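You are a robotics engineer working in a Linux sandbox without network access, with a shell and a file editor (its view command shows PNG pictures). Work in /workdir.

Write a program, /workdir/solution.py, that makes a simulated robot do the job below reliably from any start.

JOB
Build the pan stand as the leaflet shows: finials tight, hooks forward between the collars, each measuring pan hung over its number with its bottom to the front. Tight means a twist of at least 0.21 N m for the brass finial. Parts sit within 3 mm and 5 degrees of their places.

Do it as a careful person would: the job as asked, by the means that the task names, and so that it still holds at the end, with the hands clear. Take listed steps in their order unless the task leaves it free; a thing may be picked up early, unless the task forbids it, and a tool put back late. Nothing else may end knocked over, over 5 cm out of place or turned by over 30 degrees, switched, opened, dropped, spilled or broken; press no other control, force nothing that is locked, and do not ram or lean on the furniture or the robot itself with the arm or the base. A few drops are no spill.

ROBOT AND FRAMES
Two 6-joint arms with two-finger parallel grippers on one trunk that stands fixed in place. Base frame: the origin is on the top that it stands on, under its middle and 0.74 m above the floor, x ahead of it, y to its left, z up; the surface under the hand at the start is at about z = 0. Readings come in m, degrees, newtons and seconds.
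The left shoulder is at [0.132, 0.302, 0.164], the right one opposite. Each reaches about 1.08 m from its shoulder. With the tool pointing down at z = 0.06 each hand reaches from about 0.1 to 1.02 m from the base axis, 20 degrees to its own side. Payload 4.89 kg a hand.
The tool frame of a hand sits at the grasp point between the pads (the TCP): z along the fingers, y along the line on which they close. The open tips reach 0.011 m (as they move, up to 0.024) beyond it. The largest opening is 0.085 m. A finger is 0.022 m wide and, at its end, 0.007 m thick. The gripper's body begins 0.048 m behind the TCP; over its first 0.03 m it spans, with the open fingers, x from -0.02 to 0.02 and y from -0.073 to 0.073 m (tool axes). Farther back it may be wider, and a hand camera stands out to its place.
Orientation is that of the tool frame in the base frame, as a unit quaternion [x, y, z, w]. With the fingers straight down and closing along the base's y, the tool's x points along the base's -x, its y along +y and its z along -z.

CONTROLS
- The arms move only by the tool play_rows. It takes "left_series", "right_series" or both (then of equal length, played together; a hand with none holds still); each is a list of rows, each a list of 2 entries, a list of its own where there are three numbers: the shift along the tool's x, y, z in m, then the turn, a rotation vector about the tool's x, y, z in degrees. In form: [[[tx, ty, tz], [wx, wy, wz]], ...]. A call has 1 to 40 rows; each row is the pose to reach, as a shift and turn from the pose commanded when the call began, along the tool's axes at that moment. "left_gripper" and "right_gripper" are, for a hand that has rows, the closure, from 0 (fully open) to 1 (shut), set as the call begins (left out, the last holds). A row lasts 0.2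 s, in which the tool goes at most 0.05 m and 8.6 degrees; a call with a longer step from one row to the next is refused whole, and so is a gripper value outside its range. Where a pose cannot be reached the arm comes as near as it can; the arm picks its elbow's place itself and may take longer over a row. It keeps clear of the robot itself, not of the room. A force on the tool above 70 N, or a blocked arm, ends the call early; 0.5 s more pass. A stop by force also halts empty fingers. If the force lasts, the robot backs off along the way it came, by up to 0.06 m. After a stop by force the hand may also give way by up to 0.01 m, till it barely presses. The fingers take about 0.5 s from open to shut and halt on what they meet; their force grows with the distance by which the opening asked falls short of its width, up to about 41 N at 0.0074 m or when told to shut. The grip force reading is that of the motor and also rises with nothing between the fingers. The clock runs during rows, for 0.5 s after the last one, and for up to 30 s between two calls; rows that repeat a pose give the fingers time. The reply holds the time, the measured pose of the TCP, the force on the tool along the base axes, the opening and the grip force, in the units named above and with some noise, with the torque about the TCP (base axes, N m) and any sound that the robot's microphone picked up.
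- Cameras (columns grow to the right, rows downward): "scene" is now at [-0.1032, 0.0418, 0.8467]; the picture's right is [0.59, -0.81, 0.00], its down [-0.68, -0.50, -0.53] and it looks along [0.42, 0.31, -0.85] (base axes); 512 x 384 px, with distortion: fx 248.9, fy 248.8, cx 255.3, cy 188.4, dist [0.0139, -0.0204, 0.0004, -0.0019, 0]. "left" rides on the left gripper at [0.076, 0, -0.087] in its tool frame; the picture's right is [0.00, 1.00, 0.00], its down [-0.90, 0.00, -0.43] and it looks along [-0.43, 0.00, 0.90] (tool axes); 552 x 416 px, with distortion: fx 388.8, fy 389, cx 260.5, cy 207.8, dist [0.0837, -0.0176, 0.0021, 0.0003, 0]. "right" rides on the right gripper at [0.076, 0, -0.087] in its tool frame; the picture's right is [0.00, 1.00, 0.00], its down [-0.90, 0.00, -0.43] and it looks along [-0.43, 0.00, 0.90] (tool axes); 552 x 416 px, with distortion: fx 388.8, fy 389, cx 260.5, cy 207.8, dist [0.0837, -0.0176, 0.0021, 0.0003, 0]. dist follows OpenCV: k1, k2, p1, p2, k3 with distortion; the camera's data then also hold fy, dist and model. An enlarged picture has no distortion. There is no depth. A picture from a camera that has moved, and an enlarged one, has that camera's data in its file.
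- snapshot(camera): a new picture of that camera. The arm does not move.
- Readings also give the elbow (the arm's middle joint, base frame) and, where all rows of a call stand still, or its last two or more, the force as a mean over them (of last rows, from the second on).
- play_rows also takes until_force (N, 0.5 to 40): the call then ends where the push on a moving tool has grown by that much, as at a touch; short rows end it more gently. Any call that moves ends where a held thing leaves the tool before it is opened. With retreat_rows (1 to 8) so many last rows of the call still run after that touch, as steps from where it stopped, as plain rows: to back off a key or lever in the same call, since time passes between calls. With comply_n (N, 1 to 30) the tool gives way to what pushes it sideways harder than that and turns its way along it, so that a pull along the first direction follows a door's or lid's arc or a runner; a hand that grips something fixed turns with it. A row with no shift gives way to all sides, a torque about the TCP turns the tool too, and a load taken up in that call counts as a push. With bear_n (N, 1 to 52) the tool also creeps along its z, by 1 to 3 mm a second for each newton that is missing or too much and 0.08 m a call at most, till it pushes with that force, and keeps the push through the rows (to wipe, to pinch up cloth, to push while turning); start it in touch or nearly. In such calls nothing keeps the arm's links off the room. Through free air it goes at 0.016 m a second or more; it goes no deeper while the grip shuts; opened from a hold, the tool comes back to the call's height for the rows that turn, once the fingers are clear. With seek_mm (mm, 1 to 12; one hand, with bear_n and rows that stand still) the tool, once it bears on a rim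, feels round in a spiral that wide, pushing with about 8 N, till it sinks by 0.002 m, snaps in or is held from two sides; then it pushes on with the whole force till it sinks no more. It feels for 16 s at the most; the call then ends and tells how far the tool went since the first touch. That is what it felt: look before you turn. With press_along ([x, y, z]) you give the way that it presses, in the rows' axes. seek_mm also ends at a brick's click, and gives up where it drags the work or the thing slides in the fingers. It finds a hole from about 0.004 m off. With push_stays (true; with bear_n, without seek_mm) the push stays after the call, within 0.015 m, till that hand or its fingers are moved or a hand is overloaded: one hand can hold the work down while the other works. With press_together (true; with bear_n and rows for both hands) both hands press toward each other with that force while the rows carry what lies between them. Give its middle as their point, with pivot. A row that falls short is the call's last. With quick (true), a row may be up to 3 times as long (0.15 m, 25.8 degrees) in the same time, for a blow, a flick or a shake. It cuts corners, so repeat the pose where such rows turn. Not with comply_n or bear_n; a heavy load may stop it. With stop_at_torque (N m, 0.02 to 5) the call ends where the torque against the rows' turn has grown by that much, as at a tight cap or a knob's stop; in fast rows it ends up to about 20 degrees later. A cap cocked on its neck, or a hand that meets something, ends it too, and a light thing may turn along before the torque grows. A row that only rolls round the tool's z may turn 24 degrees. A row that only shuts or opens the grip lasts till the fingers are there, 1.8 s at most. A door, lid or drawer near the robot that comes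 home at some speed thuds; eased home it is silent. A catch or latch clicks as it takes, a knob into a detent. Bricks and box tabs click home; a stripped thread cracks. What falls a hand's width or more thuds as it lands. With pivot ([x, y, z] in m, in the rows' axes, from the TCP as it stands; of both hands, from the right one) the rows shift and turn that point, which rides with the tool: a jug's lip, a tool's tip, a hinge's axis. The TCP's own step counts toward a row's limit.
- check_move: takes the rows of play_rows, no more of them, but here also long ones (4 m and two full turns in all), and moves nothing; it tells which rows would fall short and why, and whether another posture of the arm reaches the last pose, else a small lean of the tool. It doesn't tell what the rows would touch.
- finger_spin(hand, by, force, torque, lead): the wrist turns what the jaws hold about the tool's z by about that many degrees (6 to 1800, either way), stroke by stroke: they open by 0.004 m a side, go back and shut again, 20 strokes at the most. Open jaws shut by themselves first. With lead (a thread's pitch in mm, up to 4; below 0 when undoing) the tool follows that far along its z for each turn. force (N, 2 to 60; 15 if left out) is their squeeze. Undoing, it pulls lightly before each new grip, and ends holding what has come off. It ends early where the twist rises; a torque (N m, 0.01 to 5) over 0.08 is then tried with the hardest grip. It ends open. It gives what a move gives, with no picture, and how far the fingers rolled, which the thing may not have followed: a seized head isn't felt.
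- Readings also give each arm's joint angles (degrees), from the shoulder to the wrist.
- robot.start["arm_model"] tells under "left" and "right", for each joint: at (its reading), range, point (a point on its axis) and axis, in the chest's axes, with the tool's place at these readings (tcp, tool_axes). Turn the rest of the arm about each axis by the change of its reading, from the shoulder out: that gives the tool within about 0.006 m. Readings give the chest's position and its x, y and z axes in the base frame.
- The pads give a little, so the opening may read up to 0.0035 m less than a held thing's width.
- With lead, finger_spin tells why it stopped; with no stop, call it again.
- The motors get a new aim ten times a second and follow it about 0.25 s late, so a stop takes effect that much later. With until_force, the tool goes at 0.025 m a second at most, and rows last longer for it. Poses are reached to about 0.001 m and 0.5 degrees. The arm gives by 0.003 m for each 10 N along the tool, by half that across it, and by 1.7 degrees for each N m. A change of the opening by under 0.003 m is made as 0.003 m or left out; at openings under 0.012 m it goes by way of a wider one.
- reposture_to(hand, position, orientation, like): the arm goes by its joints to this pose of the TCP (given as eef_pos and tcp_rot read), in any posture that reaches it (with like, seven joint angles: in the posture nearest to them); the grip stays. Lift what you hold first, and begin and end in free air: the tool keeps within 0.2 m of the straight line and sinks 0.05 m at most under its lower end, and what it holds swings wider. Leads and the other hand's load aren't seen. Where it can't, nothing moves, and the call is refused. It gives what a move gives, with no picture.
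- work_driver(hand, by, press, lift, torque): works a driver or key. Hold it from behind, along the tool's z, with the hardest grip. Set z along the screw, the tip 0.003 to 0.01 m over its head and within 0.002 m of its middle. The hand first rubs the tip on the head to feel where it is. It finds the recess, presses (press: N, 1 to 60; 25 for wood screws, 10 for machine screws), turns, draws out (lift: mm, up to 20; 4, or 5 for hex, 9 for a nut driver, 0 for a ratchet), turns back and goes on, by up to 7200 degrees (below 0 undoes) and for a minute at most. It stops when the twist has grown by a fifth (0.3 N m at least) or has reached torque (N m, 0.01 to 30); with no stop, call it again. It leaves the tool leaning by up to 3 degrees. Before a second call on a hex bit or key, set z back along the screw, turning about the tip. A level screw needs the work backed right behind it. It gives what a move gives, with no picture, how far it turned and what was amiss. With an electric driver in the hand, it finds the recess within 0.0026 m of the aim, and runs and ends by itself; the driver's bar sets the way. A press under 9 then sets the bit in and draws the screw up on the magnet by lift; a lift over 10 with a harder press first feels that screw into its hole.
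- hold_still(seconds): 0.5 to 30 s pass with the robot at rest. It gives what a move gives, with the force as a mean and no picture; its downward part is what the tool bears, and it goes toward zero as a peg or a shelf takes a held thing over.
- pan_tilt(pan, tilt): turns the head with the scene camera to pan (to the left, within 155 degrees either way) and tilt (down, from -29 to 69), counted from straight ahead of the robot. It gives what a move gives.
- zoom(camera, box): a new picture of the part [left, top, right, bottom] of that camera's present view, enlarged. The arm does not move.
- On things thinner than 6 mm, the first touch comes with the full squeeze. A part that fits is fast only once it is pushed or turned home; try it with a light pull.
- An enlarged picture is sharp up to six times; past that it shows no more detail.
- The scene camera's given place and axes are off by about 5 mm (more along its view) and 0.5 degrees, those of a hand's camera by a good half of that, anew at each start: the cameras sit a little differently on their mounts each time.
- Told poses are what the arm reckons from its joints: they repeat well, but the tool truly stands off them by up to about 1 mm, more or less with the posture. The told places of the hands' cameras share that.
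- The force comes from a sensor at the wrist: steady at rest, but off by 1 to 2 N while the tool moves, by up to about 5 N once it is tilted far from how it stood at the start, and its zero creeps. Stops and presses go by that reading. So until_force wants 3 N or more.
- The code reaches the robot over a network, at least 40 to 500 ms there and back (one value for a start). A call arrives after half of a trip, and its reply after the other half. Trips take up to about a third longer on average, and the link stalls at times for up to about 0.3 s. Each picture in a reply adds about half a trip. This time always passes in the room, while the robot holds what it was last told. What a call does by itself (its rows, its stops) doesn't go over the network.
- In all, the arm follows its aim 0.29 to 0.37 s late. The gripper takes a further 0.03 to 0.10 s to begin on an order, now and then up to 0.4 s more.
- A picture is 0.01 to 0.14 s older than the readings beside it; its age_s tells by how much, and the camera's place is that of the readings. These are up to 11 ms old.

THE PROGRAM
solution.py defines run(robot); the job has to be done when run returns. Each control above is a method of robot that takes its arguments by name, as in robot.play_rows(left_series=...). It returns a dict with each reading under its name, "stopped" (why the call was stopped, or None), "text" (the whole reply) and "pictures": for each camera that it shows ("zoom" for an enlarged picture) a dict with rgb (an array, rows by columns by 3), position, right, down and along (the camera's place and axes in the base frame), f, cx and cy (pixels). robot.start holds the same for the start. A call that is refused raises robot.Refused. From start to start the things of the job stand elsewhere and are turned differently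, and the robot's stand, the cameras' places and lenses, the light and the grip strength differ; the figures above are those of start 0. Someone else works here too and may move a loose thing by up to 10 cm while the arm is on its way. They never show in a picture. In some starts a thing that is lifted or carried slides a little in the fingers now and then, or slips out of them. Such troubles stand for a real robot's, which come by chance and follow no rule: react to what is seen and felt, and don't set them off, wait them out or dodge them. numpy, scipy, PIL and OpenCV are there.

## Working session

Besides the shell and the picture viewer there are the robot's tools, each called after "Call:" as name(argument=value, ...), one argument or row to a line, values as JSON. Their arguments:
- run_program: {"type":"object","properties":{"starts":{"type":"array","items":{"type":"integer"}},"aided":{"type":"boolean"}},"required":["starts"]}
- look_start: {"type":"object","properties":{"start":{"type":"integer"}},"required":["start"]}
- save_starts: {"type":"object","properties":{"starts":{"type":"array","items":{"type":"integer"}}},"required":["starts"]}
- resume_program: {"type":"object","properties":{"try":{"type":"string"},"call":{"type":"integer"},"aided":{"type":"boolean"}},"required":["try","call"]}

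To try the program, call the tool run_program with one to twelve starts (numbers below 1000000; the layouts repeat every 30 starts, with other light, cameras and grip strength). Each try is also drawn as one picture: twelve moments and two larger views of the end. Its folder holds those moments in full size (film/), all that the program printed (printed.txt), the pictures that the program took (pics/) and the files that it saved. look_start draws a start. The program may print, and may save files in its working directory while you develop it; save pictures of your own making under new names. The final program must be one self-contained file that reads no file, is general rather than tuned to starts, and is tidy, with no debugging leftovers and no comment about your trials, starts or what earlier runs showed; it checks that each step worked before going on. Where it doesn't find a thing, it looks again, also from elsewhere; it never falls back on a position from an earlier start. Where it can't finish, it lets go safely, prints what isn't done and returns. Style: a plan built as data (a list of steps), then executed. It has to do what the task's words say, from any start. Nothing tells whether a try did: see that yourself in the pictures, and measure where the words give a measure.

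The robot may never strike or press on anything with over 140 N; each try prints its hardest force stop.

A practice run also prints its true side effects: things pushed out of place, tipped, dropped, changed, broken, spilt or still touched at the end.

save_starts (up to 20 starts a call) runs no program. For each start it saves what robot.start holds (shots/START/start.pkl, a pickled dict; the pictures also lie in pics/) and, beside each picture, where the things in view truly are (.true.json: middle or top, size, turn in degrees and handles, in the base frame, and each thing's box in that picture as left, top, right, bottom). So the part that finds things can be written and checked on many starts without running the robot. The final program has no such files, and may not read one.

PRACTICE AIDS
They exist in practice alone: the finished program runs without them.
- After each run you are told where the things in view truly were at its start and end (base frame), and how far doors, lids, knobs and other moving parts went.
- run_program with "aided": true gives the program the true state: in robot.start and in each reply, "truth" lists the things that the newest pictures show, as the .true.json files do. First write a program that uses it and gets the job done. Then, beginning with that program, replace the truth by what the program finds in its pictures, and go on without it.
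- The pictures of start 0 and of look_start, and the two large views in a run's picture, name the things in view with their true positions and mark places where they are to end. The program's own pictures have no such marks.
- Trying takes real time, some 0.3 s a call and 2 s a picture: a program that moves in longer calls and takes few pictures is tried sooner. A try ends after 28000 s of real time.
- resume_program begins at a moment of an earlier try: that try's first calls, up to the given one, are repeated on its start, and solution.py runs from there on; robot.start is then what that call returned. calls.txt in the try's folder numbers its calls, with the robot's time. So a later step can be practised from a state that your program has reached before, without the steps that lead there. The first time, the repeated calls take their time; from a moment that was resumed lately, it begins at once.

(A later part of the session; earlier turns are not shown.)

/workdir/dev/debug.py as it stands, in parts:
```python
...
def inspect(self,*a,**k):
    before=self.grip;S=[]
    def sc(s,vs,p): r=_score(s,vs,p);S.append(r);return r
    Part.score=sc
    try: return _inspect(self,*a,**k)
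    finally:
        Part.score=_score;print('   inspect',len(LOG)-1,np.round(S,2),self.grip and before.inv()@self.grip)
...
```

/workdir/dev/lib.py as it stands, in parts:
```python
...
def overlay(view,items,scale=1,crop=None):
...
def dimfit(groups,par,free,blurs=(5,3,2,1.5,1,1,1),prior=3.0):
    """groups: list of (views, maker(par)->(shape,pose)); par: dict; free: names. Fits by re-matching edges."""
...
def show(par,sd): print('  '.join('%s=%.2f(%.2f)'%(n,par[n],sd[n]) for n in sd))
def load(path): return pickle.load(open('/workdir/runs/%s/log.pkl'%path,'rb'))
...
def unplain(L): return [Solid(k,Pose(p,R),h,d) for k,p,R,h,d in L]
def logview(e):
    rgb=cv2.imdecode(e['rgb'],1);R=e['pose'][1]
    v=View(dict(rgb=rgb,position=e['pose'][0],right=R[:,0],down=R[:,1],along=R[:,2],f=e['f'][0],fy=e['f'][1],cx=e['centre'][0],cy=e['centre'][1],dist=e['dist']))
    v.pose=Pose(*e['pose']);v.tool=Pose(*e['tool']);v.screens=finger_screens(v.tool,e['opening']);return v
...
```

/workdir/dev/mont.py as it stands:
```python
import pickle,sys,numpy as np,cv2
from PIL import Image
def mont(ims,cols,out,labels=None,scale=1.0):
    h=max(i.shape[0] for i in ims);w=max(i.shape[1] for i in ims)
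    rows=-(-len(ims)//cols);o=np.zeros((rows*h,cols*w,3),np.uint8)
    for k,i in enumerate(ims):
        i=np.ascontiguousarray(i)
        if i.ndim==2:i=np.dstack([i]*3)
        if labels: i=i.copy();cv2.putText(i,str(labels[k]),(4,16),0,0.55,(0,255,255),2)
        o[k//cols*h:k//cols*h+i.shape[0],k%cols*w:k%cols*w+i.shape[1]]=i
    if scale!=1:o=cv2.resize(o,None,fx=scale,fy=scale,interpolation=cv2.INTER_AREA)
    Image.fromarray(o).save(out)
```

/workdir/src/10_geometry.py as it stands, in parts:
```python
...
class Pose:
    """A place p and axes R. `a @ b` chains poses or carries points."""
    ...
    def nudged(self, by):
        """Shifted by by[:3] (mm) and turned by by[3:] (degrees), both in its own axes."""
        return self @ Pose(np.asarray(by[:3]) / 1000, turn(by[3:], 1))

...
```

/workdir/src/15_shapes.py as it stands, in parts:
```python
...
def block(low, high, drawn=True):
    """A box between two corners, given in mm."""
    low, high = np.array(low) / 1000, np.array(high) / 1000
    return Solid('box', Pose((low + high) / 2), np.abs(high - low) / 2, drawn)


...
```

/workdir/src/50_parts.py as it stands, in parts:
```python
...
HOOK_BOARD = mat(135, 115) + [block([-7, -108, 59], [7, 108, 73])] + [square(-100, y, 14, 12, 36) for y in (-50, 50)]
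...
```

```bash
cd /workdir/dev; cat debug.py 2>/dev/null | head -150; cat rec.sh notes.sh; cat fall.py case.py | head -120
```

```text
# ---- dev only
import pickle,time,traceback
np.set_printoptions(precision=4,suppress=True,linewidth=200)
T0=[time.time()];CAP=[1900];READ={};LOG=[];STEP=[''];NCALL=[0];TRUTH={}
_fit,_score,_look=fit,Part.score,Bench.look
def _plain(shape): return [(s.kind,s.pose.p,s.pose.R,s.half,s.drawn) for s in shape]
def look(self,at=None):
    v=_look(self,at);v.n=len(LOG)
    LOG.append(dict(truth=TRUTH.get('now'),step=STEP[0],call=NCALL[0],rgb=cv2.imencode('.png',v.rgb)[1],pose=(v.pose.p,v.pose.R),tool=(v.tool.p,v.tool.R),f=v.f,centre=v.centre,dist=v.dist,opening=self.hand.opening,fits=[],held=self.held and self.held.name,grip=self.grip and (self.grip.p.copy(),self.grip.R),
      parts={n:(p.pose.p,p.pose.R) for n,p in self.parts.items() if p.pose is not None}))
    return v
Bench.look=look
def fit(views,shape,pose,*a,**k):
    out=_fit(views,shape,pose,*a,**k)
    for v in views:
        if hasattr(v,'n') and len(LOG[v.n]['fits'])<12: LOG[v.n]['fits'].append((_plain(shape),(pose.p,pose.R),(out.p,out.R),_plain(v.screens)))
    return out
_refit,_spot=Bench.refit,Bench.spot
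def refit(self,part,views,*a,**k):
    before=part.pose;S=[]
    def sc(s,vs,p): r=_score(s,vs,p);S.append((r,p));return r
    Part.score=sc;ok=_refit(self,part,views,*a,**k);Part.score=_score
    print('   refit',part.name,[v.n for v in views],'%.2f'%S[0][0],'' if ok else 'FAILED',before.inv()@S[0][1]);return ok
def spot(self,part,views,*a,**k):
    S=[]
    def sc(s,vs,p): r=_score(s,vs,p);S.append(r);return r
    Part.score=sc;ok=_spot(self,part,views,*a,**k);Part.score=_score
    print('   spot',part.name,[v.n for v in views],np.round(sorted(S)[::-1][:3],2),part.pose if ok else 'FAILED');return ok
Bench.refit,Bench.spot=refit,spot
def true_of(part,entries,point=None):
    key={'hook':'saddle','fini':'finial','post':'post','rail':'brass rail'}.get(part.name[:4],'measuring')
    T={tuple(t['centre']):t for e in entries for t in e['truth'] or [] if key in t['name'] and (t['centre'][2]<0.1 or key=='post') and (point is None or np.linalg.norm(t['centre']-point)<0.1)}
    return ' '.join('TRUE(%.0f %.0f %.0f t%s)'%(*np.array(c)*1000,t['tilt']) for c,t in T.items())
_changes=Finder.changes
def changes(self,part):
    n=len(LOG);r=_changes(self,part);print('   changes',n,true_of(part,LOG[n:]));return r
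Finder.changes=changes
_gone=Handler.gone
def gone(self,part):
    r=_gone(self,part)
    if r: print('   GONE',part.name,len(LOG)-1)
    return r
Handler.gone=gone
_study=Finder.study
def study(self,part,point):
    n=len(LOG);t=time.time();s,p=_study(self,part,point)
    for e in LOG[n:] if p else (): e['fits']=[(_plain(part.shape),(p.p,p.R),(p.p,p.R),[])];e['study']=(part.name,point)
    print('   study',part.name,np.round(point*1000),list(range(n,len(LOG))),'%.2f'%s,p,'up',p and np.round(p.R[2],2),'mid',p and np.round(p@part.middle*1000),true_of(part,LOG[n:],point));return s,p
Finder.study=study
_inspect=Handler.inspect
def inspect(self,*a,**k):
    before=self.grip;S=[]
    def sc(s,vs,p): r=_score(s,vs,p);S.append(r);return r
    Part.score=sc
    try: return _inspect(self,*a,**k)
    finally:
        Part.score=_score;print('   inspect',len(LOG)-1,np.round(S,2),self.grip and before.inv()@self.grip)
Handler.inspect=inspect
class Spy:
    def __init__(s,r): s.r=r;s.start=r.start;s.Refused=r.Refused;s.clock=0
    def __getattr__(s,n):
        def call(**k):
            if time.time()-T0[0]>CAP[0]: print('   TIME CAP');raise SystemExit
            NCALL[0]+=1;r=getattr(s.r,n)(**k);s.clock=r.get('clock',s.clock);TRUTH['now']=r.get('truth') or [];READ.update({k:v for k,v in r.items() if k.startswith(('left_','right_'))})
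            t=r['text'].split('clock')[0].strip() if n not in('snapshot','zoom') else ''
            if r.get('stopped') or n in('finger_spin',) or 'seek_mm' in k or any(w in r['text'] for w in('leant','out of reach','sound','heard','click','thud')): print('   #%d %s'%(NCALL[0],n),'|',brief(r['text']))
            return r
        return call
def brief(t):
    return ' '.join(l for l in t.split('\n') if not l.startswith(('left_','right_','chest','head','clock','left joints','right joints')))[:500].replace('the force on the tool changed by as much as was asked; the commanded pose now lies on the row\'s line, as far along as the tool got','touch')
PARKED={'right_eef_pos':[0.48,-0.45,0.33],'right_tcp_rot':[0,1,0,0],'right_joint angles':[-22.6,-12.6,0,103.6,91,90,-22.6],'right_opening':0.0853,'right_wrist_force':[0,0,0],'right_torque':[0,0,0]}
_run=run;_execute=globals().get('execute')
def run(robot):
    t0=time.time();spy=Spy(robot)
    if RESUME: spy.start={'left_torque':[0,0,0],**PARKED,**RESUME['start'],**RESUME['reply'],'pictures':{'left':RESUME['lens']}}
    START[0]=spy.start;READ.update({k:v for k,v in spy.start.items() if k.startswith(('left_','right_'))})
    import sys,io
    out=sys.stdout;sys.stdout=buf=io.StringIO()
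    try: _run(spy)
    except Exception: print(traceback.format_exc())
    sys.stdout=out;open('notes.txt','w').write(buf.getvalue());print(STEP[0],'|',buf.getvalue().strip().split('\n')[-1][:200])
    print('END clock %.0f real %.0f calls %d pics %d'%(spy.clock,time.time()-t0,NCALL[0],len(LOG)))
    pickle.dump(LOG,open('log.pkl','wb'))
def _state(b):
    P=lambda p:None if p is None else (p.p,p.R)
    d={k:P(v) for k,v in vars(b).items() if isinstance(v,Pose)}
    other={k:v for k,v in vars(b).items() if isinstance(v,(int,float,str,bool,np.floating))}
    return dict(poses=d,other=other,parts={n:P(p.pose) for n,p in b.parts.items()},bases={n:p.base and p.base.name for n,p in b.parts.items()},origins={n:P(p.origin) for n,p in b.parts.items()},before=[LOG[v.n] for v in b.before] if KEEP[0] else [],fixtures=_plain(b.fixtures),aim=P(b.hand.aim),held=b.held and b.held.name,
      start={k:v for k,v in START[0].items() if k in('arm_model','chest position')},lens={k:(np.zeros((416,552,3),np.uint8) if k=='rgb' else v) for k,v in START[0]['pictures']['left'].items()},
      reply=dict(READ),call=NCALL[0])
_forget=Handler.forget;STOP=[False];KEEP=[False]
def forget(b):
    print('   SLIP',b.held.name,'hand',b.hand.pose,'part',b.hand.pose@b.grip,'from',b.held.origin)
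    _forget(b);KEEP[0]=True;STATES[100+len([k for k in STATES if k>99])]=dict(_state(b),index=INDEX[0],name='slip');KEEP[0]=False;pickle.dump(STATES,open('states.pkl','wb'))
    if STOP[0]: raise SystemExit
Handler.forget=forget;INDEX=[0]
START=[None];RESUME=None;UNTIL=None;STATES={}
def execute(b,plan):
    first=0
    if RESUME:
        first=RESUME['index'];NCALL[0]=RESUME['call']
        for k,v in RESUME['poses'].items(): setattr(b,k,Pose(*v))
        for k,v in RESUME['other'].items(): setattr(b,k,v)
        for k,v in RESUME['parts'].items(): b.parts[k].pose=v and Pose(*v)
        for k,v in RESUME['bases'].items():
            if v: b.parts[k].rest(b.parts[v],b.parts[v].pose.inv()@b.parts[k].pose)
        for k,v in RESUME.get('origins',{}).items(): b.parts[k].origin=v and Pose(*v)
        for e in RESUME.get('before',[]):
            R=e['pose'][1];v=View(dict(rgb=cv2.imdecode(e['rgb'],1),position=e['pose'][0],right=R[:,0],down=R[:,1],along=R[:,2],f=e['f'][0],fy=e['f'][1],cx=e['centre'][0],cy=e['centre'][1],dist=e['dist']));v.tool=Pose(*e['tool']);v.n=len(LOG);LOG.append(e);b.before.append(v)
        b.fixtures=[Solid(k,Pose(p,R),h,d) for k,p,R,h,d in RESUME['fixtures']];b.hand.aim=Pose(*RESUME['aim']);b.idle=b.other.solids()
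        if RESUME['held']: b.hold(b.parts[RESUME['held']],b.grip)
    def wrapped(index,name,step):
        def f(*args):
            if index not in STATES: STATES[index]=dict(_state(b),index=index,name=name);pickle.dump(STATES,open('states.pkl','wb'))
            if UNTIL is not None and index>=UNTIL: raise SystemExit
            INDEX[0]=index;STEP[0]=name;print('== %d %s #%d t=%.0f'%(index,name,NCALL[0],b.robot.clock))
            step(*args)
            if 'site' in name: print('   foot',b.foot.pose,'site',b.site,'wall',b.wall,'mount',CAMERA.inv()@b.mount)
        return f
    plan=[(name,need,wrapped(k,name,step),*args) for k,(name,need,step,*args) in enumerate(plan)][first:]
    try:
        if _execute: _execute(b,plan)
        else:
            for name,step,*args in plan: step(*args)
        STATES[first+len(plan)]=dict(_state(b),index=first+len(plan),name='end');pickle.dump(STATES,open('states.pkl','wb'))
    except SystemExit: pass
#!/bin/bash
# rec.sh RUNPREFIX : the lines that tell about troubles and recovery
for d in $(ls -d /workdir/runs/$1*); do echo "--- $(basename $d)"; grep -v '^== \|^   refit.*[0-9]  \[\|^   spot\|^   short\|^   inspect\|^   seen\|^   width\|^   spun\|^   peck\|^   foot\|^   rail\|finger_spin\|: touch$\|has slipped\|heard: \|left the tool' $d/notes.txt | python3 -c "
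import sys,re
out=[]
for l in sys.stdin:
    l=l.rstrip()
    m=re.match(r'   change \[ *(\S+) +(\S+) .*\] (\S+)',l)
    if m:
        s=' (%.0f %.0f)%s'%(float(m[1])*1000,float(m[2])*1000,m[3]) if float(m[3])>5 else ''
        if out and out[-1].startswith('  ch'): out[-1]+=s
        else: out.append('  ch'+s)
        continue
    if l.startswith('   changes'): out[-1]+=' |'+l[10:${2:-90}];continue
    l=re.sub(r'(SLIP .*) hand .* part (\[.*?\]) mm .* from.*',r'\1 at \2',l)
    l=re.sub(r'(study .*?) \[(.*?)\] \[(\d+).*?\] (\S+) .* up (\[.*?\]) mid',r'\1 [\2] v\3 \4 up\5',l)
    l=re.sub(r'(move .*?) \[.* tool (\[.*?\]) mm (\[.*?\]) deg to (\[.*?\]) mm (\[.*?\]) deg tool .*',r'\1 \2\3 to \4\5',l)
    l=re.sub(r'(-?\d+)\.\d*(?=[ \]])',lambda m:m[0] if m[1] in('0','-0','1','-1') else m[1],l)
    out.append(re.sub(r' +',' ',l)[:170])
print('\n'.join(out))"; done
#!/bin/bash
# notes.sh RUNPREFIX [from pattern]
for d in $(ls -d /workdir/runs/$1*); do echo "--- $(basename $d)"; sed -n "/${2:-==}/,\$p" $d/notes.txt | grep -v '^  File\|^    [a-z~^][a-z~^_.]*[(. ~^]\|^       \|^Traceback' | cut -c1-${3:-220}; done
"""Dry run in which each step starts with its part fallen somewhere under its way."""
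from dry import *
import copy
COM={'fini':[0,0,12],'hook':[3,0,-9],'post':[0,0,102],'rail':[0,0,0]}
def stable(part,dice):
    com=np.array(COM.get(part.name[:4]) or [9,0,-0.55*PANS[part.name][1]])/1000
    P=part.skin-com;d=unit(dice.normal(size=3));step=0.2
    h=lambda d:(P@d).max()
    while step>0.002:
        c=[unit(d+step*dice.normal(size=3)) for _ in range(40)];e=min(c,key=h)
        if h(e)<h(d)-1e-7: d=e
        else: step*=0.7
    return onto(d,-Z)
def scatter(b,part,a,goal,dice,noise=0.04):
    for _ in range(500):
        R=turn(Z,dice.uniform(0,360))@stable(part,dice)
        p=a+(goal-a)*min(dice.uniform(0,1.2),1)+noise*dice.normal(size=3)
        pose=Pose([*p[:2],0],R)@Pose(-part.middle);skin=pose@part.skin
        if skin[:,0].max()>b.wall+0.8: continue
        pose=pose.shifted(-skin[:,2].min()*Z);skin=pose@part.skin
        on=b.foot.solids()[0].distance(skin*[1,1,0]+0.01*Z)<0
        f=np.where(on,0.0215,b.floor(skin));low=skin[:,2]<0.003
        if np.ptp(f[low])>0 or f.max()>f[low].max(): continue
        pose=pose.shifted(f.max()*Z)
        if min(s.distance(pose@part.skin).min() for s in b.obstacles([part]))>-0.0005: return pose
_lean=G['leaning'];LAST=[None]
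def leaning(part,place,grip,most): LAST[0]=place;return _lean(part,place,grip,most)
G['leaning']=leaning
def trial(s,kinds,seed,reps):
    P=truth(s);robot=Dry(pickle.load(open('/workdir/shots/%d/start.pkl'%s,'rb')));robot.log=[];patch(P,robot);dice=np.random.default_rng(seed);out=[]
    def locate(b,part,hint=None):
        b.accept(part,LAST[0] if hint is not None else robot.last[part.name])
    Finder.locate=locate
    def execute(b,plan):
        robot.b=b
        for name,need,step,*a in plan:
            robot.step=name
            if name[:4]=='look' : continue
            pname=name if name in b.parts else None
            if name[:4]=='hook': pname=[h for h in b.hooks if h.base is not b.rail][0].name
            if pname and name!='foot' and any(k in name for k in kinds):
                for _ in range(reps):
                    keep={n:(p.base,p.local) for n,p in b.parts.items()};hands=[(h,dict(vars(h))) for h in (b.hand,b.other)];idle=b.idle;r=dict(robot.r)
                    part=b.parts[pname];y={'post 1':-.16,'post 2':.16,'finial 1':-.16,'finial 2':.16,'rail':0}.get(name)
                    if y is None: y=a[-1]
                    pose=scatter(b,part,part.pose.p,b.foot.pose@[0.03,y,0],dice)
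                    if pose is None: continue
                    robot.last[pname]=pose;part.origin=part.pose;part.lose();robot.moves=[];robot.worst=(1,'');t=time.time();res='ok'
                    try: step(*a)
                    except Trouble as e: res=str(e)
                    rel=b.foot.pose.inv()@(pose@part.middle)
                    out.append('%d %-9s up %s rel %s x-wall %.2f: %s moves %s worst %.0f %s %.0fs'%(s,name,np.round(pose.R[2],1),np.round(rel*1000),(pose@part.middle)[0]-b.wall,res,''.join(m[0] for m in robot.moves),robot.worst[0]*1000,robot.worst[1][len(name):][:60],time.time()-t))
                    if res!='ok': pickle.dump(dict(s=s,name=name,part=pname,pose=(pose.p,pose.R),now=part.pose and (part.pose.p,part.pose.R),parts={n:(p.pose.p,p.pose.R) for n,p in b.parts.items() if p.pose is not None},fixtures=[(f.kind,f.pose.p,f.pose.R,f.half,f.drawn) for f in b.fixtures],wall=b.wall),open('/tmp/fall_%d_%d_%d.pkl'%(s,seed,len(out)),'wb'));out[-1]+=' #%d'%len(out)
                    for n,p in b.parts.items(): p.base,p.local=keep[n]
                    [vars(h).update(d) for h,d in hands];b.hand,b.other,b.idle=hands[0][0],hands[1][0],idle;robot.r=r;b.held=b.grip=None;b.blocked=[]
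            step(*a)
    G['execute']=execute
    with contextlib.redirect_stdout(io.StringIO()): G['run'](robot)
    return out
if __name__=='__main__':
    for s in map(int,sys.argv[3:]): print('\n'.join(trial(s,sys.argv[1].split(','),s,int(sys.argv[2]))),flush=True)
from layouts import *
import lib
def case(f):
    S=pickle.load(open(f if '/' in f else '/tmp/fall_%s.pkl'%f,'rb'));r=Fake();r.start=pickle.load(open('/workdir/shots/%d/start.pkl'%S['s'],'rb'));b=Builder(r)
    for n,p in S['parts'].items(): b.parts[n].pose=Pose(*p)
    b.fixtures=unplain(S['fixtures']);b.other.q=b.other.kin.solve(b.other.home);b.other.pose=b.other.aim=b.other.home;b.idle=b.other.solids();b.wall=S['wall'];part=b.parts[S['part']];b.accept(part,Pose(*S['pose']))
    t=Pose([0.5,0.3,0.3],down(0));b.hand.q=b.hand.kin.solve(t);b.hand.pose=b.hand.aim=t
    return b,part,S
def swap(b):
    h=b.hand;h.q=h.kin.solve(h.home);h.pose=h.aim=h.home;b.hand,b.other,b.idle=b.other,h,h.solids()
def why(b,part,n=4):
    import collections
    room=b.room;b.room=lambda *a:1;allp=list(b.pinches(part));del b.room;ok=list(b.pinches(part));print(b.hand.name,len(allp),'pinches,',len(ok),'with arm room')
    if not ok:
        r=sorted(allp,key=lambda p:-b.room(backed(p[1],0.05),p[3]+0.012,[part]))
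        for c,a,s,w in r[:n]: print('   z',a.R[:,2],'y',a.R[:,1],w,blame(b,backed(a,0.05),w+0.012,[part]))
    out=[]
    for c,a,s,w in ok:
        best=None
        for depth,aside,op in itertools.product((0.008,0.005,0.0025,0),(0,.003,-.003),(w+0.016,w+0.009)):
            T=a@Pose([aside,0,depth-finger_tip(w)]);bulk=np.vstack([finger_balls(op),b.hand.kin.palm])
            own=min((so.distance(T@bulk[:,:3])-bulk[:,3]).min() for so in part.solids());by=min((0,0.015,HOVER),key=lambda by:b.room(backed(T,by),op,[part]))
            m=min(b.room(backed(T,by),op,[part])-0.009,own-0.001)
            if best is None or m>best[0]: best=(m,own,by,T,op,depth,w)
        out.append(best)
    for m,own,by,T,op,depth,w in sorted(out,key=lambda o:-o[0])[:n]: print('   margin %.1f own %.1f by %.3f depth %.4f w %.3f'%(m*1000,own*1000,by,depth,w),'z',T.R[:,2],'y',T.R[:,1],blame(b,backed(T,by),op,[part]),bool(b.hand.route(backed(T,HOVER),op)))
if __name__=='__main__':
    for c in sys.argv[1:]:
        b,part,S=case(c);print(c,part.name,part.pose@part.middle,'foot',b.foot.pose);why(b,part);swap(b);why(b,part)
```

```bash
cd /workdir/dev; cp -r ../src src_bak6; ./rec.sh 039_start155 10 | cut -c1-200 | head -60; ./rec.sh 039_start157 10 | cut -c1-200 | head -50;  ./rec.sh 039_start158 10 | cut -c1-200 | head -50
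```

```text
--- 039_start155
 move left rail [418 450 26][ -89 0. -179 ] to [470 419 25 ][ 0.04 -90 0. ]
 study rail [418 451 8] v26 0.67 up[-0.01 -0. 1. ] [419 451 8] TRUE(418 451 9 t90)
 move left rail [419 385 27 ][-89 0. 179] to [470 419 25 ][ 0.04 -90 0. ]
 study rail [419 451 8] v30 0.71 up[ 1. -0. -0.] [418 451 8] TRUE(418 451 9 t90)
 move left rail [418 450 26][ 90 -0. 179 ] to [470 419 25 ][ 0.04 -90 0. ]
 study rail [418 451 8] v34 0.67 up[-0.01 -0. 1. ] [418 451 8] TRUE(418 451 9 t90)
 move left rail [419 386 26][ 90 -0. -179] to [470 419 25 ][ 0.04 -90 0. ]
 study rail [418 451 8] v38 0.66 up[0. 0. 1.] [418 451 7] TRUE(418 451 9 t90)
clearing the site: the rail is not on its board
 move left rail [418 451 32][-89 0. 179] to [470 419 25 ][ 0.04 -90 0. ]
rail: the rail does not go onto the studs
 SLIP finial 2 at [442 528 62 ]
  ch (484 524)62.6 |
 study finial 2 [484 524 20] v136 0.77 up[0.01 0. 1. ] [484 523 27] TRUE(484 523 27 t0)
 move left finial 2 [487 524 40][-147 -11 180 ] to [486 48 12 ][0. 0. 0.]
 SLIP hook 2 at [395 56 108]
  ch (370 125)5.5 |
 study hook 2 [370 125 20] v177 0.17 up[ 1. -0.08 0.01] [386 107 42] TRUE(410 58 49 t0)
 study hook 2 [408 58 51] v180 0.66 up[-0.98 -0.12 0.13] [394 36 50] TRUE(413 10 49 t0) TRUE(410 58 49 t0)
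hook 3: there is no room to take the hook 2
hook 4: there is no room to take the hook 2
hook 4: there is no room to take the hook 2
hook 4: there is no room to take the hook 2
hook 4: there is no room to take the hook 2
hook 4: there is no room to take the hook 2
hook 4: there is no room to take the hook 2
 TIME CAP
--- 039_start157
rail: the holes of the rail are not to be made out
  ch |
 study rail [425 468 23] v75 0.59 up[ 0. -0. 1.] [425 468 24] TRUE(425 469 25 t0)
 SLIP finial 1 at [458 59 51]
  ch (458 70)7.6 |
 study finial 1 [458 70 20] v107 0.87 up[-0. -0. 1.] [458 62 27] TRUE(458 61 27 t0) TRUE(462 159 27 t0)
 SLIP hook 4 at [367 183 112]
  ch |
 study hook 4 [379 184 51] v140 0.56 up[ 0.01 -0.02 1. ] [380 184 50] TRUE(378 88 49 t0) TRUE(380 136 49 t0) TRUE(382 184 49 t0)
 SLIP hook 1 at [361 41 108]
  ch (352 102)7.1 |
 study hook 1 [351 102 20] v175 0.19 up[-0.87 0.5 0. ] [357 94 36] TRUE(376 40 49 t0)
 study hook 1 [374 40 51] v178 0.70 up[-0.12 0.1 0.99] [360 32 47] TRUE(376 40 49 t0)
hook 4: there is no room to take the hook 1
hook 4: there is no room to take the hook 1
hook 4: there is no room to take the hook 1
hook 4: there is no room to take the hook 1
hook 4: there is no room to take the hook 1
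 SLIP 40 ml pan at [439 852 90]
  ch (374 808)263.5 (430 867)42.0 (308 784)6.3 (314 368)6.5 |
 study 40 ml pan [374 807 20] v208 0.19 up[0. 0.01 1. ] [360 790 26] TRUE(394 852 26 t180) TRUE(366 790 29 t180)
 study 40 ml pan [430 867 20] v211 0.56 up[0. 0.01 1. ] [394 852 26] TRUE(394 852 26 t180)
 SLIP 60 ml pan at [394 496 137]
  ch (456 438)218.2 (369 795)23.1 (319 448)9.5 |
 study 60 ml pan [456 438 20] v237 0.55 up[ 0. 0. -1.] [449 437 16] TRUE(449 437 16 t0)
 move left 60 ml pan [485 438 31][ 52 22 -179] to [358 782 37][ 0. 10 90]
 study 60 ml pan [390 799 32] v241 0.54 up[ 0.09 0.11 -0.99] [377 792 34] TRUE(377 792 34 t7) TRUE(369 787 29 t180)
 move left 60 ml pan [400 782 58][-37 54 168 ] to [329 761 53][ 90 -40 0.]
 TIME CAP
--- 039_start158
 refit finial 1 [0, 1, 3, 4] 0.00 FAILED [-0.9 -1.7 0. ] mm [0. 0. 0.] deg
 move left rail [460 383 42 ][ 104 -0. -178] to [443 418 25 ][-1.15 0. 0. ]
 SLIP post 2 at [356 525 95]
  ch (507 478)121.5 (270 9)40.2 |
 study post 2 [507 478 20] v58 0.85 up[ 0.02 -0.97 -0.23] [513 466 26] TRUE(516 466 25 t103)
 SLIP hook 4 at [441 142 115]
  ch (440 131)52.0 |
 study hook 4 [441 131 20] v127 0.54 up[-0.84 -0. -0.55] [428 129 24] TRUE(404 82 49 t0) TRUE(426 129 24 t127)
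 move left hook 4 [436 143 35][-87 -65 155] to [ 482 -142 6][90 0. 90]
 study hook 4 [428 129 24] v131 0.63 up[-0.81 -0.01 -0.58] [419 118 25] TRUE(397 70 49 t0) TRUE(417 117 24 t127)
 move left hook 4 [443 118 40][ 179 -11 -179 ] to [501 4 24][103 48 120]
 study hook 4 [477 16 24] v135 0.65 up[-0. 1. 0.03] [475 10 19] TRUE(396 -26 49 t0) TRUE(396 22 49 t0) TRUE(397 70 49 t0) TRUE(472 12 19 t90)
 move left hook 4 [509 -0.3 34][-177 -55 -179] to [390 131 75 ][178 0. 0. ]
 refit hook 3 [147] 0.15 FAILED [ 0.7 -0.5 0. ] mm [ 0.15 -0.03 0.01] deg
hook 2: the hook 3 is not where it was
  ch (279 93)68.9 (280 -6)56.3 (352 159)77.0 (486 161)62.4 |
 study hook 3 [279 93 20] v154 -0.02 up[ 0.71 -0.08 -0.7 ] [296 101 19]
 study hook 3 [280 -6 20] v157 0.30 up[-0.92 0.27 -0.28] [255 -15 17]
 study hook 3 [352 159 20] v160 0.09 up[-0.88 0.03 -0.47] [369 162 7]
 study hook 3 [486 161 20] v163 0.26 up[0.65 0.46 0.6 ] [494 166 23]
 study hook 3 [401 83 51] v166 0.60 up[0.01 0.03 1. ] [399 70 50] TRUE(400 22 49 t0) TRUE(401 70 49 t0)
 refit hook 2 [177] 0.16 FAILED [0.9 0.3 0. ] mm [0.39 0.22 0.02] deg
hook 3: the hook 2 is not where it was
  ch (368 68)7.1 |
 study hook 2 [368 68 20] v184 0.39 up[ 0.95 0.07 -0.32] [381 46 43] TRUE(400 22 49 t0)
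 study hook 2 [400 35 51] v187 0.82 up[-0.62 -0.12 0.77] [383 44 40] TRUE(399 -25 49 t0) TRUE(400 22 49 t0)
hook 3: there is no room to take the hook 2
 refit hook 1 [190] 0.17 FAILED [1.6 1.1 0. ] mm [0.22 0.15 0.01] deg
hook 3: the hook 1 is not where it was
  ch |
 study hook 1 [398 -13 51] v197 0.65 up[-0.63 -0.12 0.77] [382 -3 41] TRUE(399 -25 49 t0) TRUE(400 22 49 t0)
hook 3: there is no room to take the hook 1
hook 3: there is no room to take the hook 2
hook 3: there is no room to take the hook 2
hook 4: there is no room to take the hook 2
hook 4: there is no room to take the hook 2
hook 4: there is no room to take the hook 2
hook 4: there is no room to take the hook 2
 TIME CAP
```

```bash
cd /workdir/dev; cat > v90.py <<'E'
from lib import *
ims=[]
for run,ns in (('039_start155',(180,181,182)),('039_start157',(178,179,180)),('039_start158',(187,188,189))):
    L=load(run)
    for n in ns:
        v=logview(L[n]);P=Pose(*L[n]['parts']['hook board'])
        sh=HOOK_BOARD[2:3]+[block([-9.3,s*100,12],[9.3,s*108,73]) for s in (-1,1)]
        f=L[n]['fits'][0]
        ims.append(overlay(v,[(sh,P),(unplain(f[0]),Pose(*f[1]))]))
mont(ims,3,'/workdir/pics/a.png') if False else None
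import inspect;print(inspect.getsource(mont))
rows=[np.hstack(ims[k:k+3]) for k in (0,3,6)]
cv2.imwrite('/workdir/pics/a.png',np.vstack(rows)[...,::-1])
E
python3 v90.py
```

```text
def mont(ims,cols,out,labels=None,scale=1.0):
    h=max(i.shape[0] for i in ims);w=max(i.shape[1] for i in ims)
    rows=-(-len(ims)//cols);o=np.zeros((rows*h,cols*w,3),np.uint8)
    for k,i in enumerate(ims):
        i=np.ascontiguousarray(i)
        if i.ndim==2:i=np.dstack([i]*3)
        if labels: i=i.copy();cv2.putText(i,str(labels[k]),(4,16),0,0.55,(0,255,255),2)
        o[k//cols*h:k//cols*h+i.shape[0],k%cols*w:k%cols*w+i.shape[1]]=i
    if scale!=1:o=cv2.resize(o,None,fx=scale,fy=scale,interpolation=cv2.INTER_AREA)
    Image.fromarray(o).save(out)
```

View /workdir/pics/a.png

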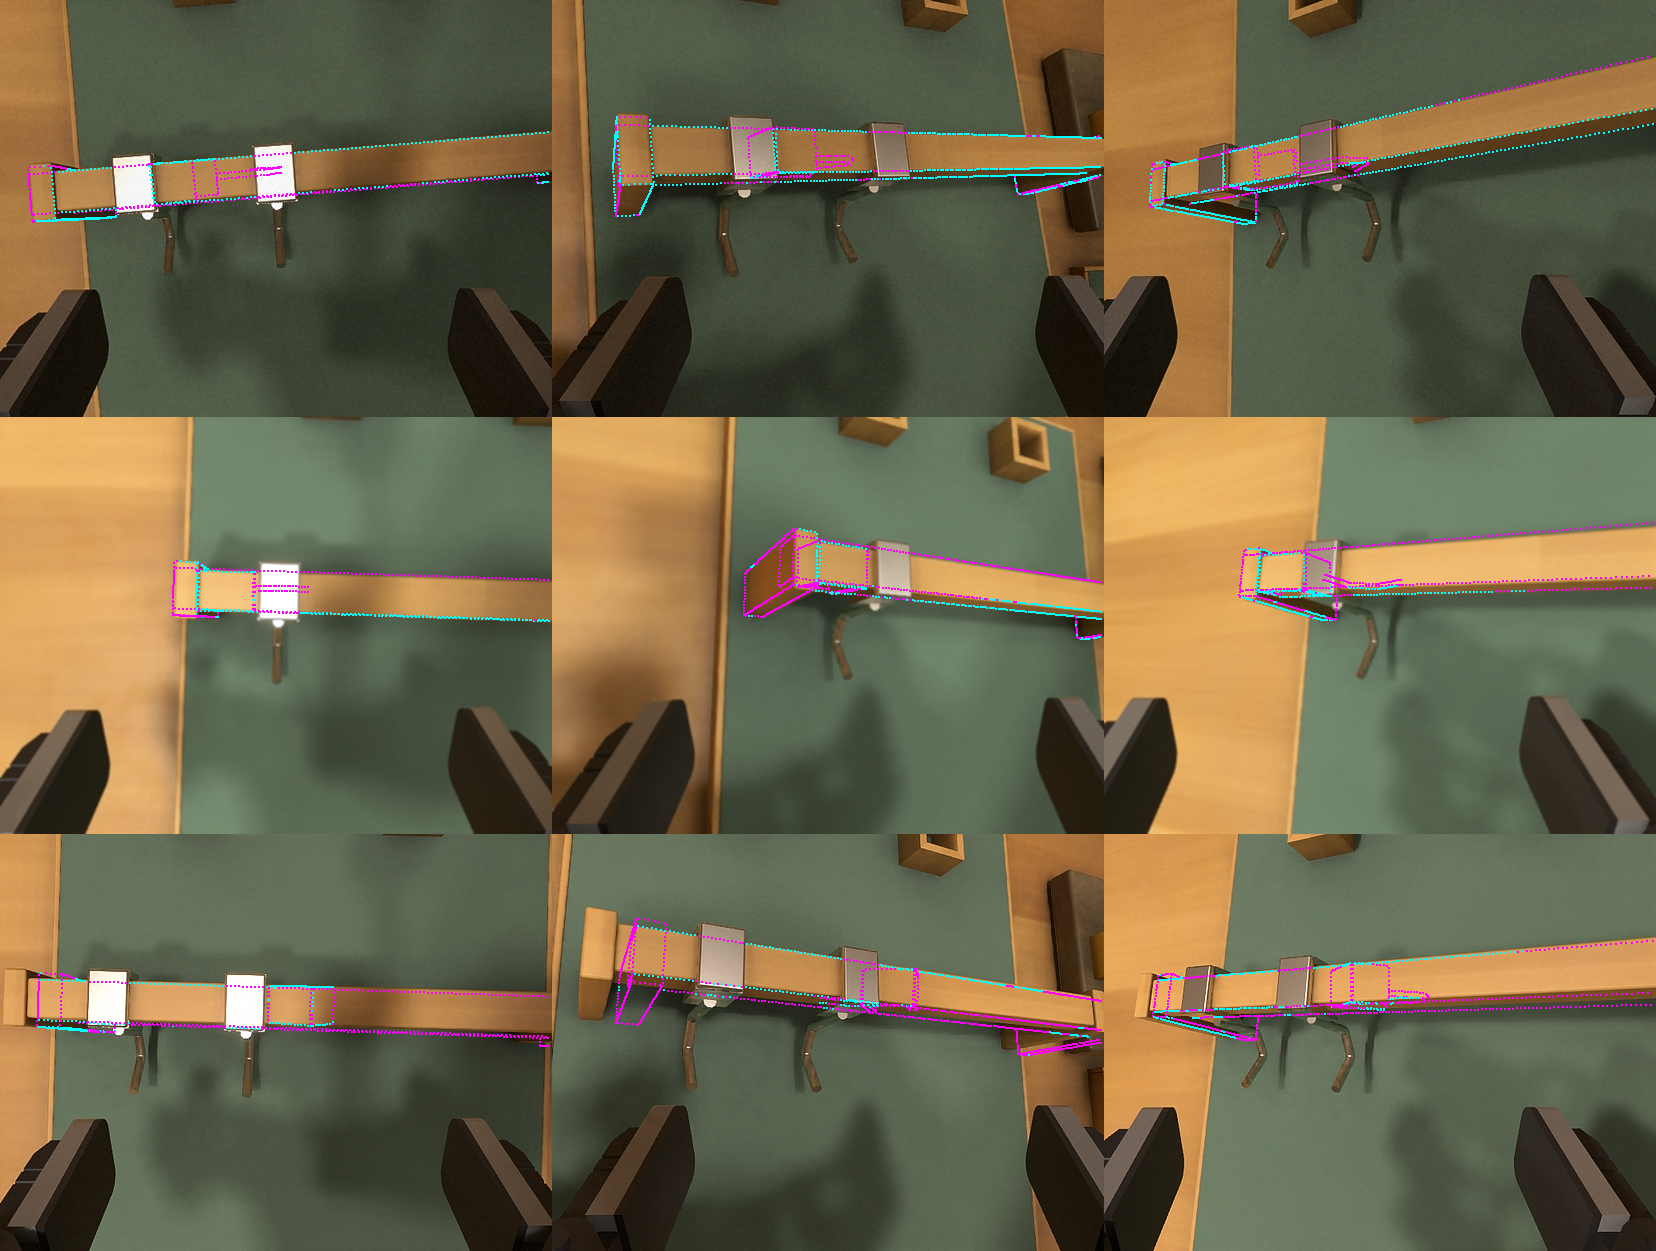

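```bash
cd /workdir/dev; cat > v91.py <<'E'
from lib import *
G=[]
par=dict(a=9.3,y0=100,y1=108,top=73.5,bt=73,bw=7)
for k,(run,ns) in enumerate((('039_start155',(180,181,182)),('039_start157',(178,179,180)))):
    L=load(run);P=Pose(*L[ns[0]]['parts']['hook board'])
    par.update({'x%d'%k:0,'y_%d'%k:0,'w%d'%k:0})
    def maker(p,P=P,k=k):
        return HOOK_BOARD[:2]+[block([-p['bw'],-p['y0'],59],[p['bw'],p['y0'],p['bt']])]+[block([-p['a'],s*p['y0'],12],[p['a'],s*p['y1'],p['top']]) for s in (-1,1)]+HOOK_BOARD[3:],P.nudged([p['x%d'%k],p['y_%d'%k],0,0,0,p['w%d'%k]])
    G.append(([logview(L[n]) for n in ns],maker))
show(*dimfit(G,par,list(par)))
E
python3 v91.py
```

```text
a=9.72(0.03)  y0=99.97(0.05)  y1=107.23(0.05)  top=72.42(0.09)  bt=71.31(0.08)  bw=6.89(0.01)  x0=-0.30(0.02)  y_0=-0.20(0.04)  w0=-0.11(0.01)  x1=0.48(0.02)  y_1=0.21(0.03)  w1=-0.01(0.02)
```

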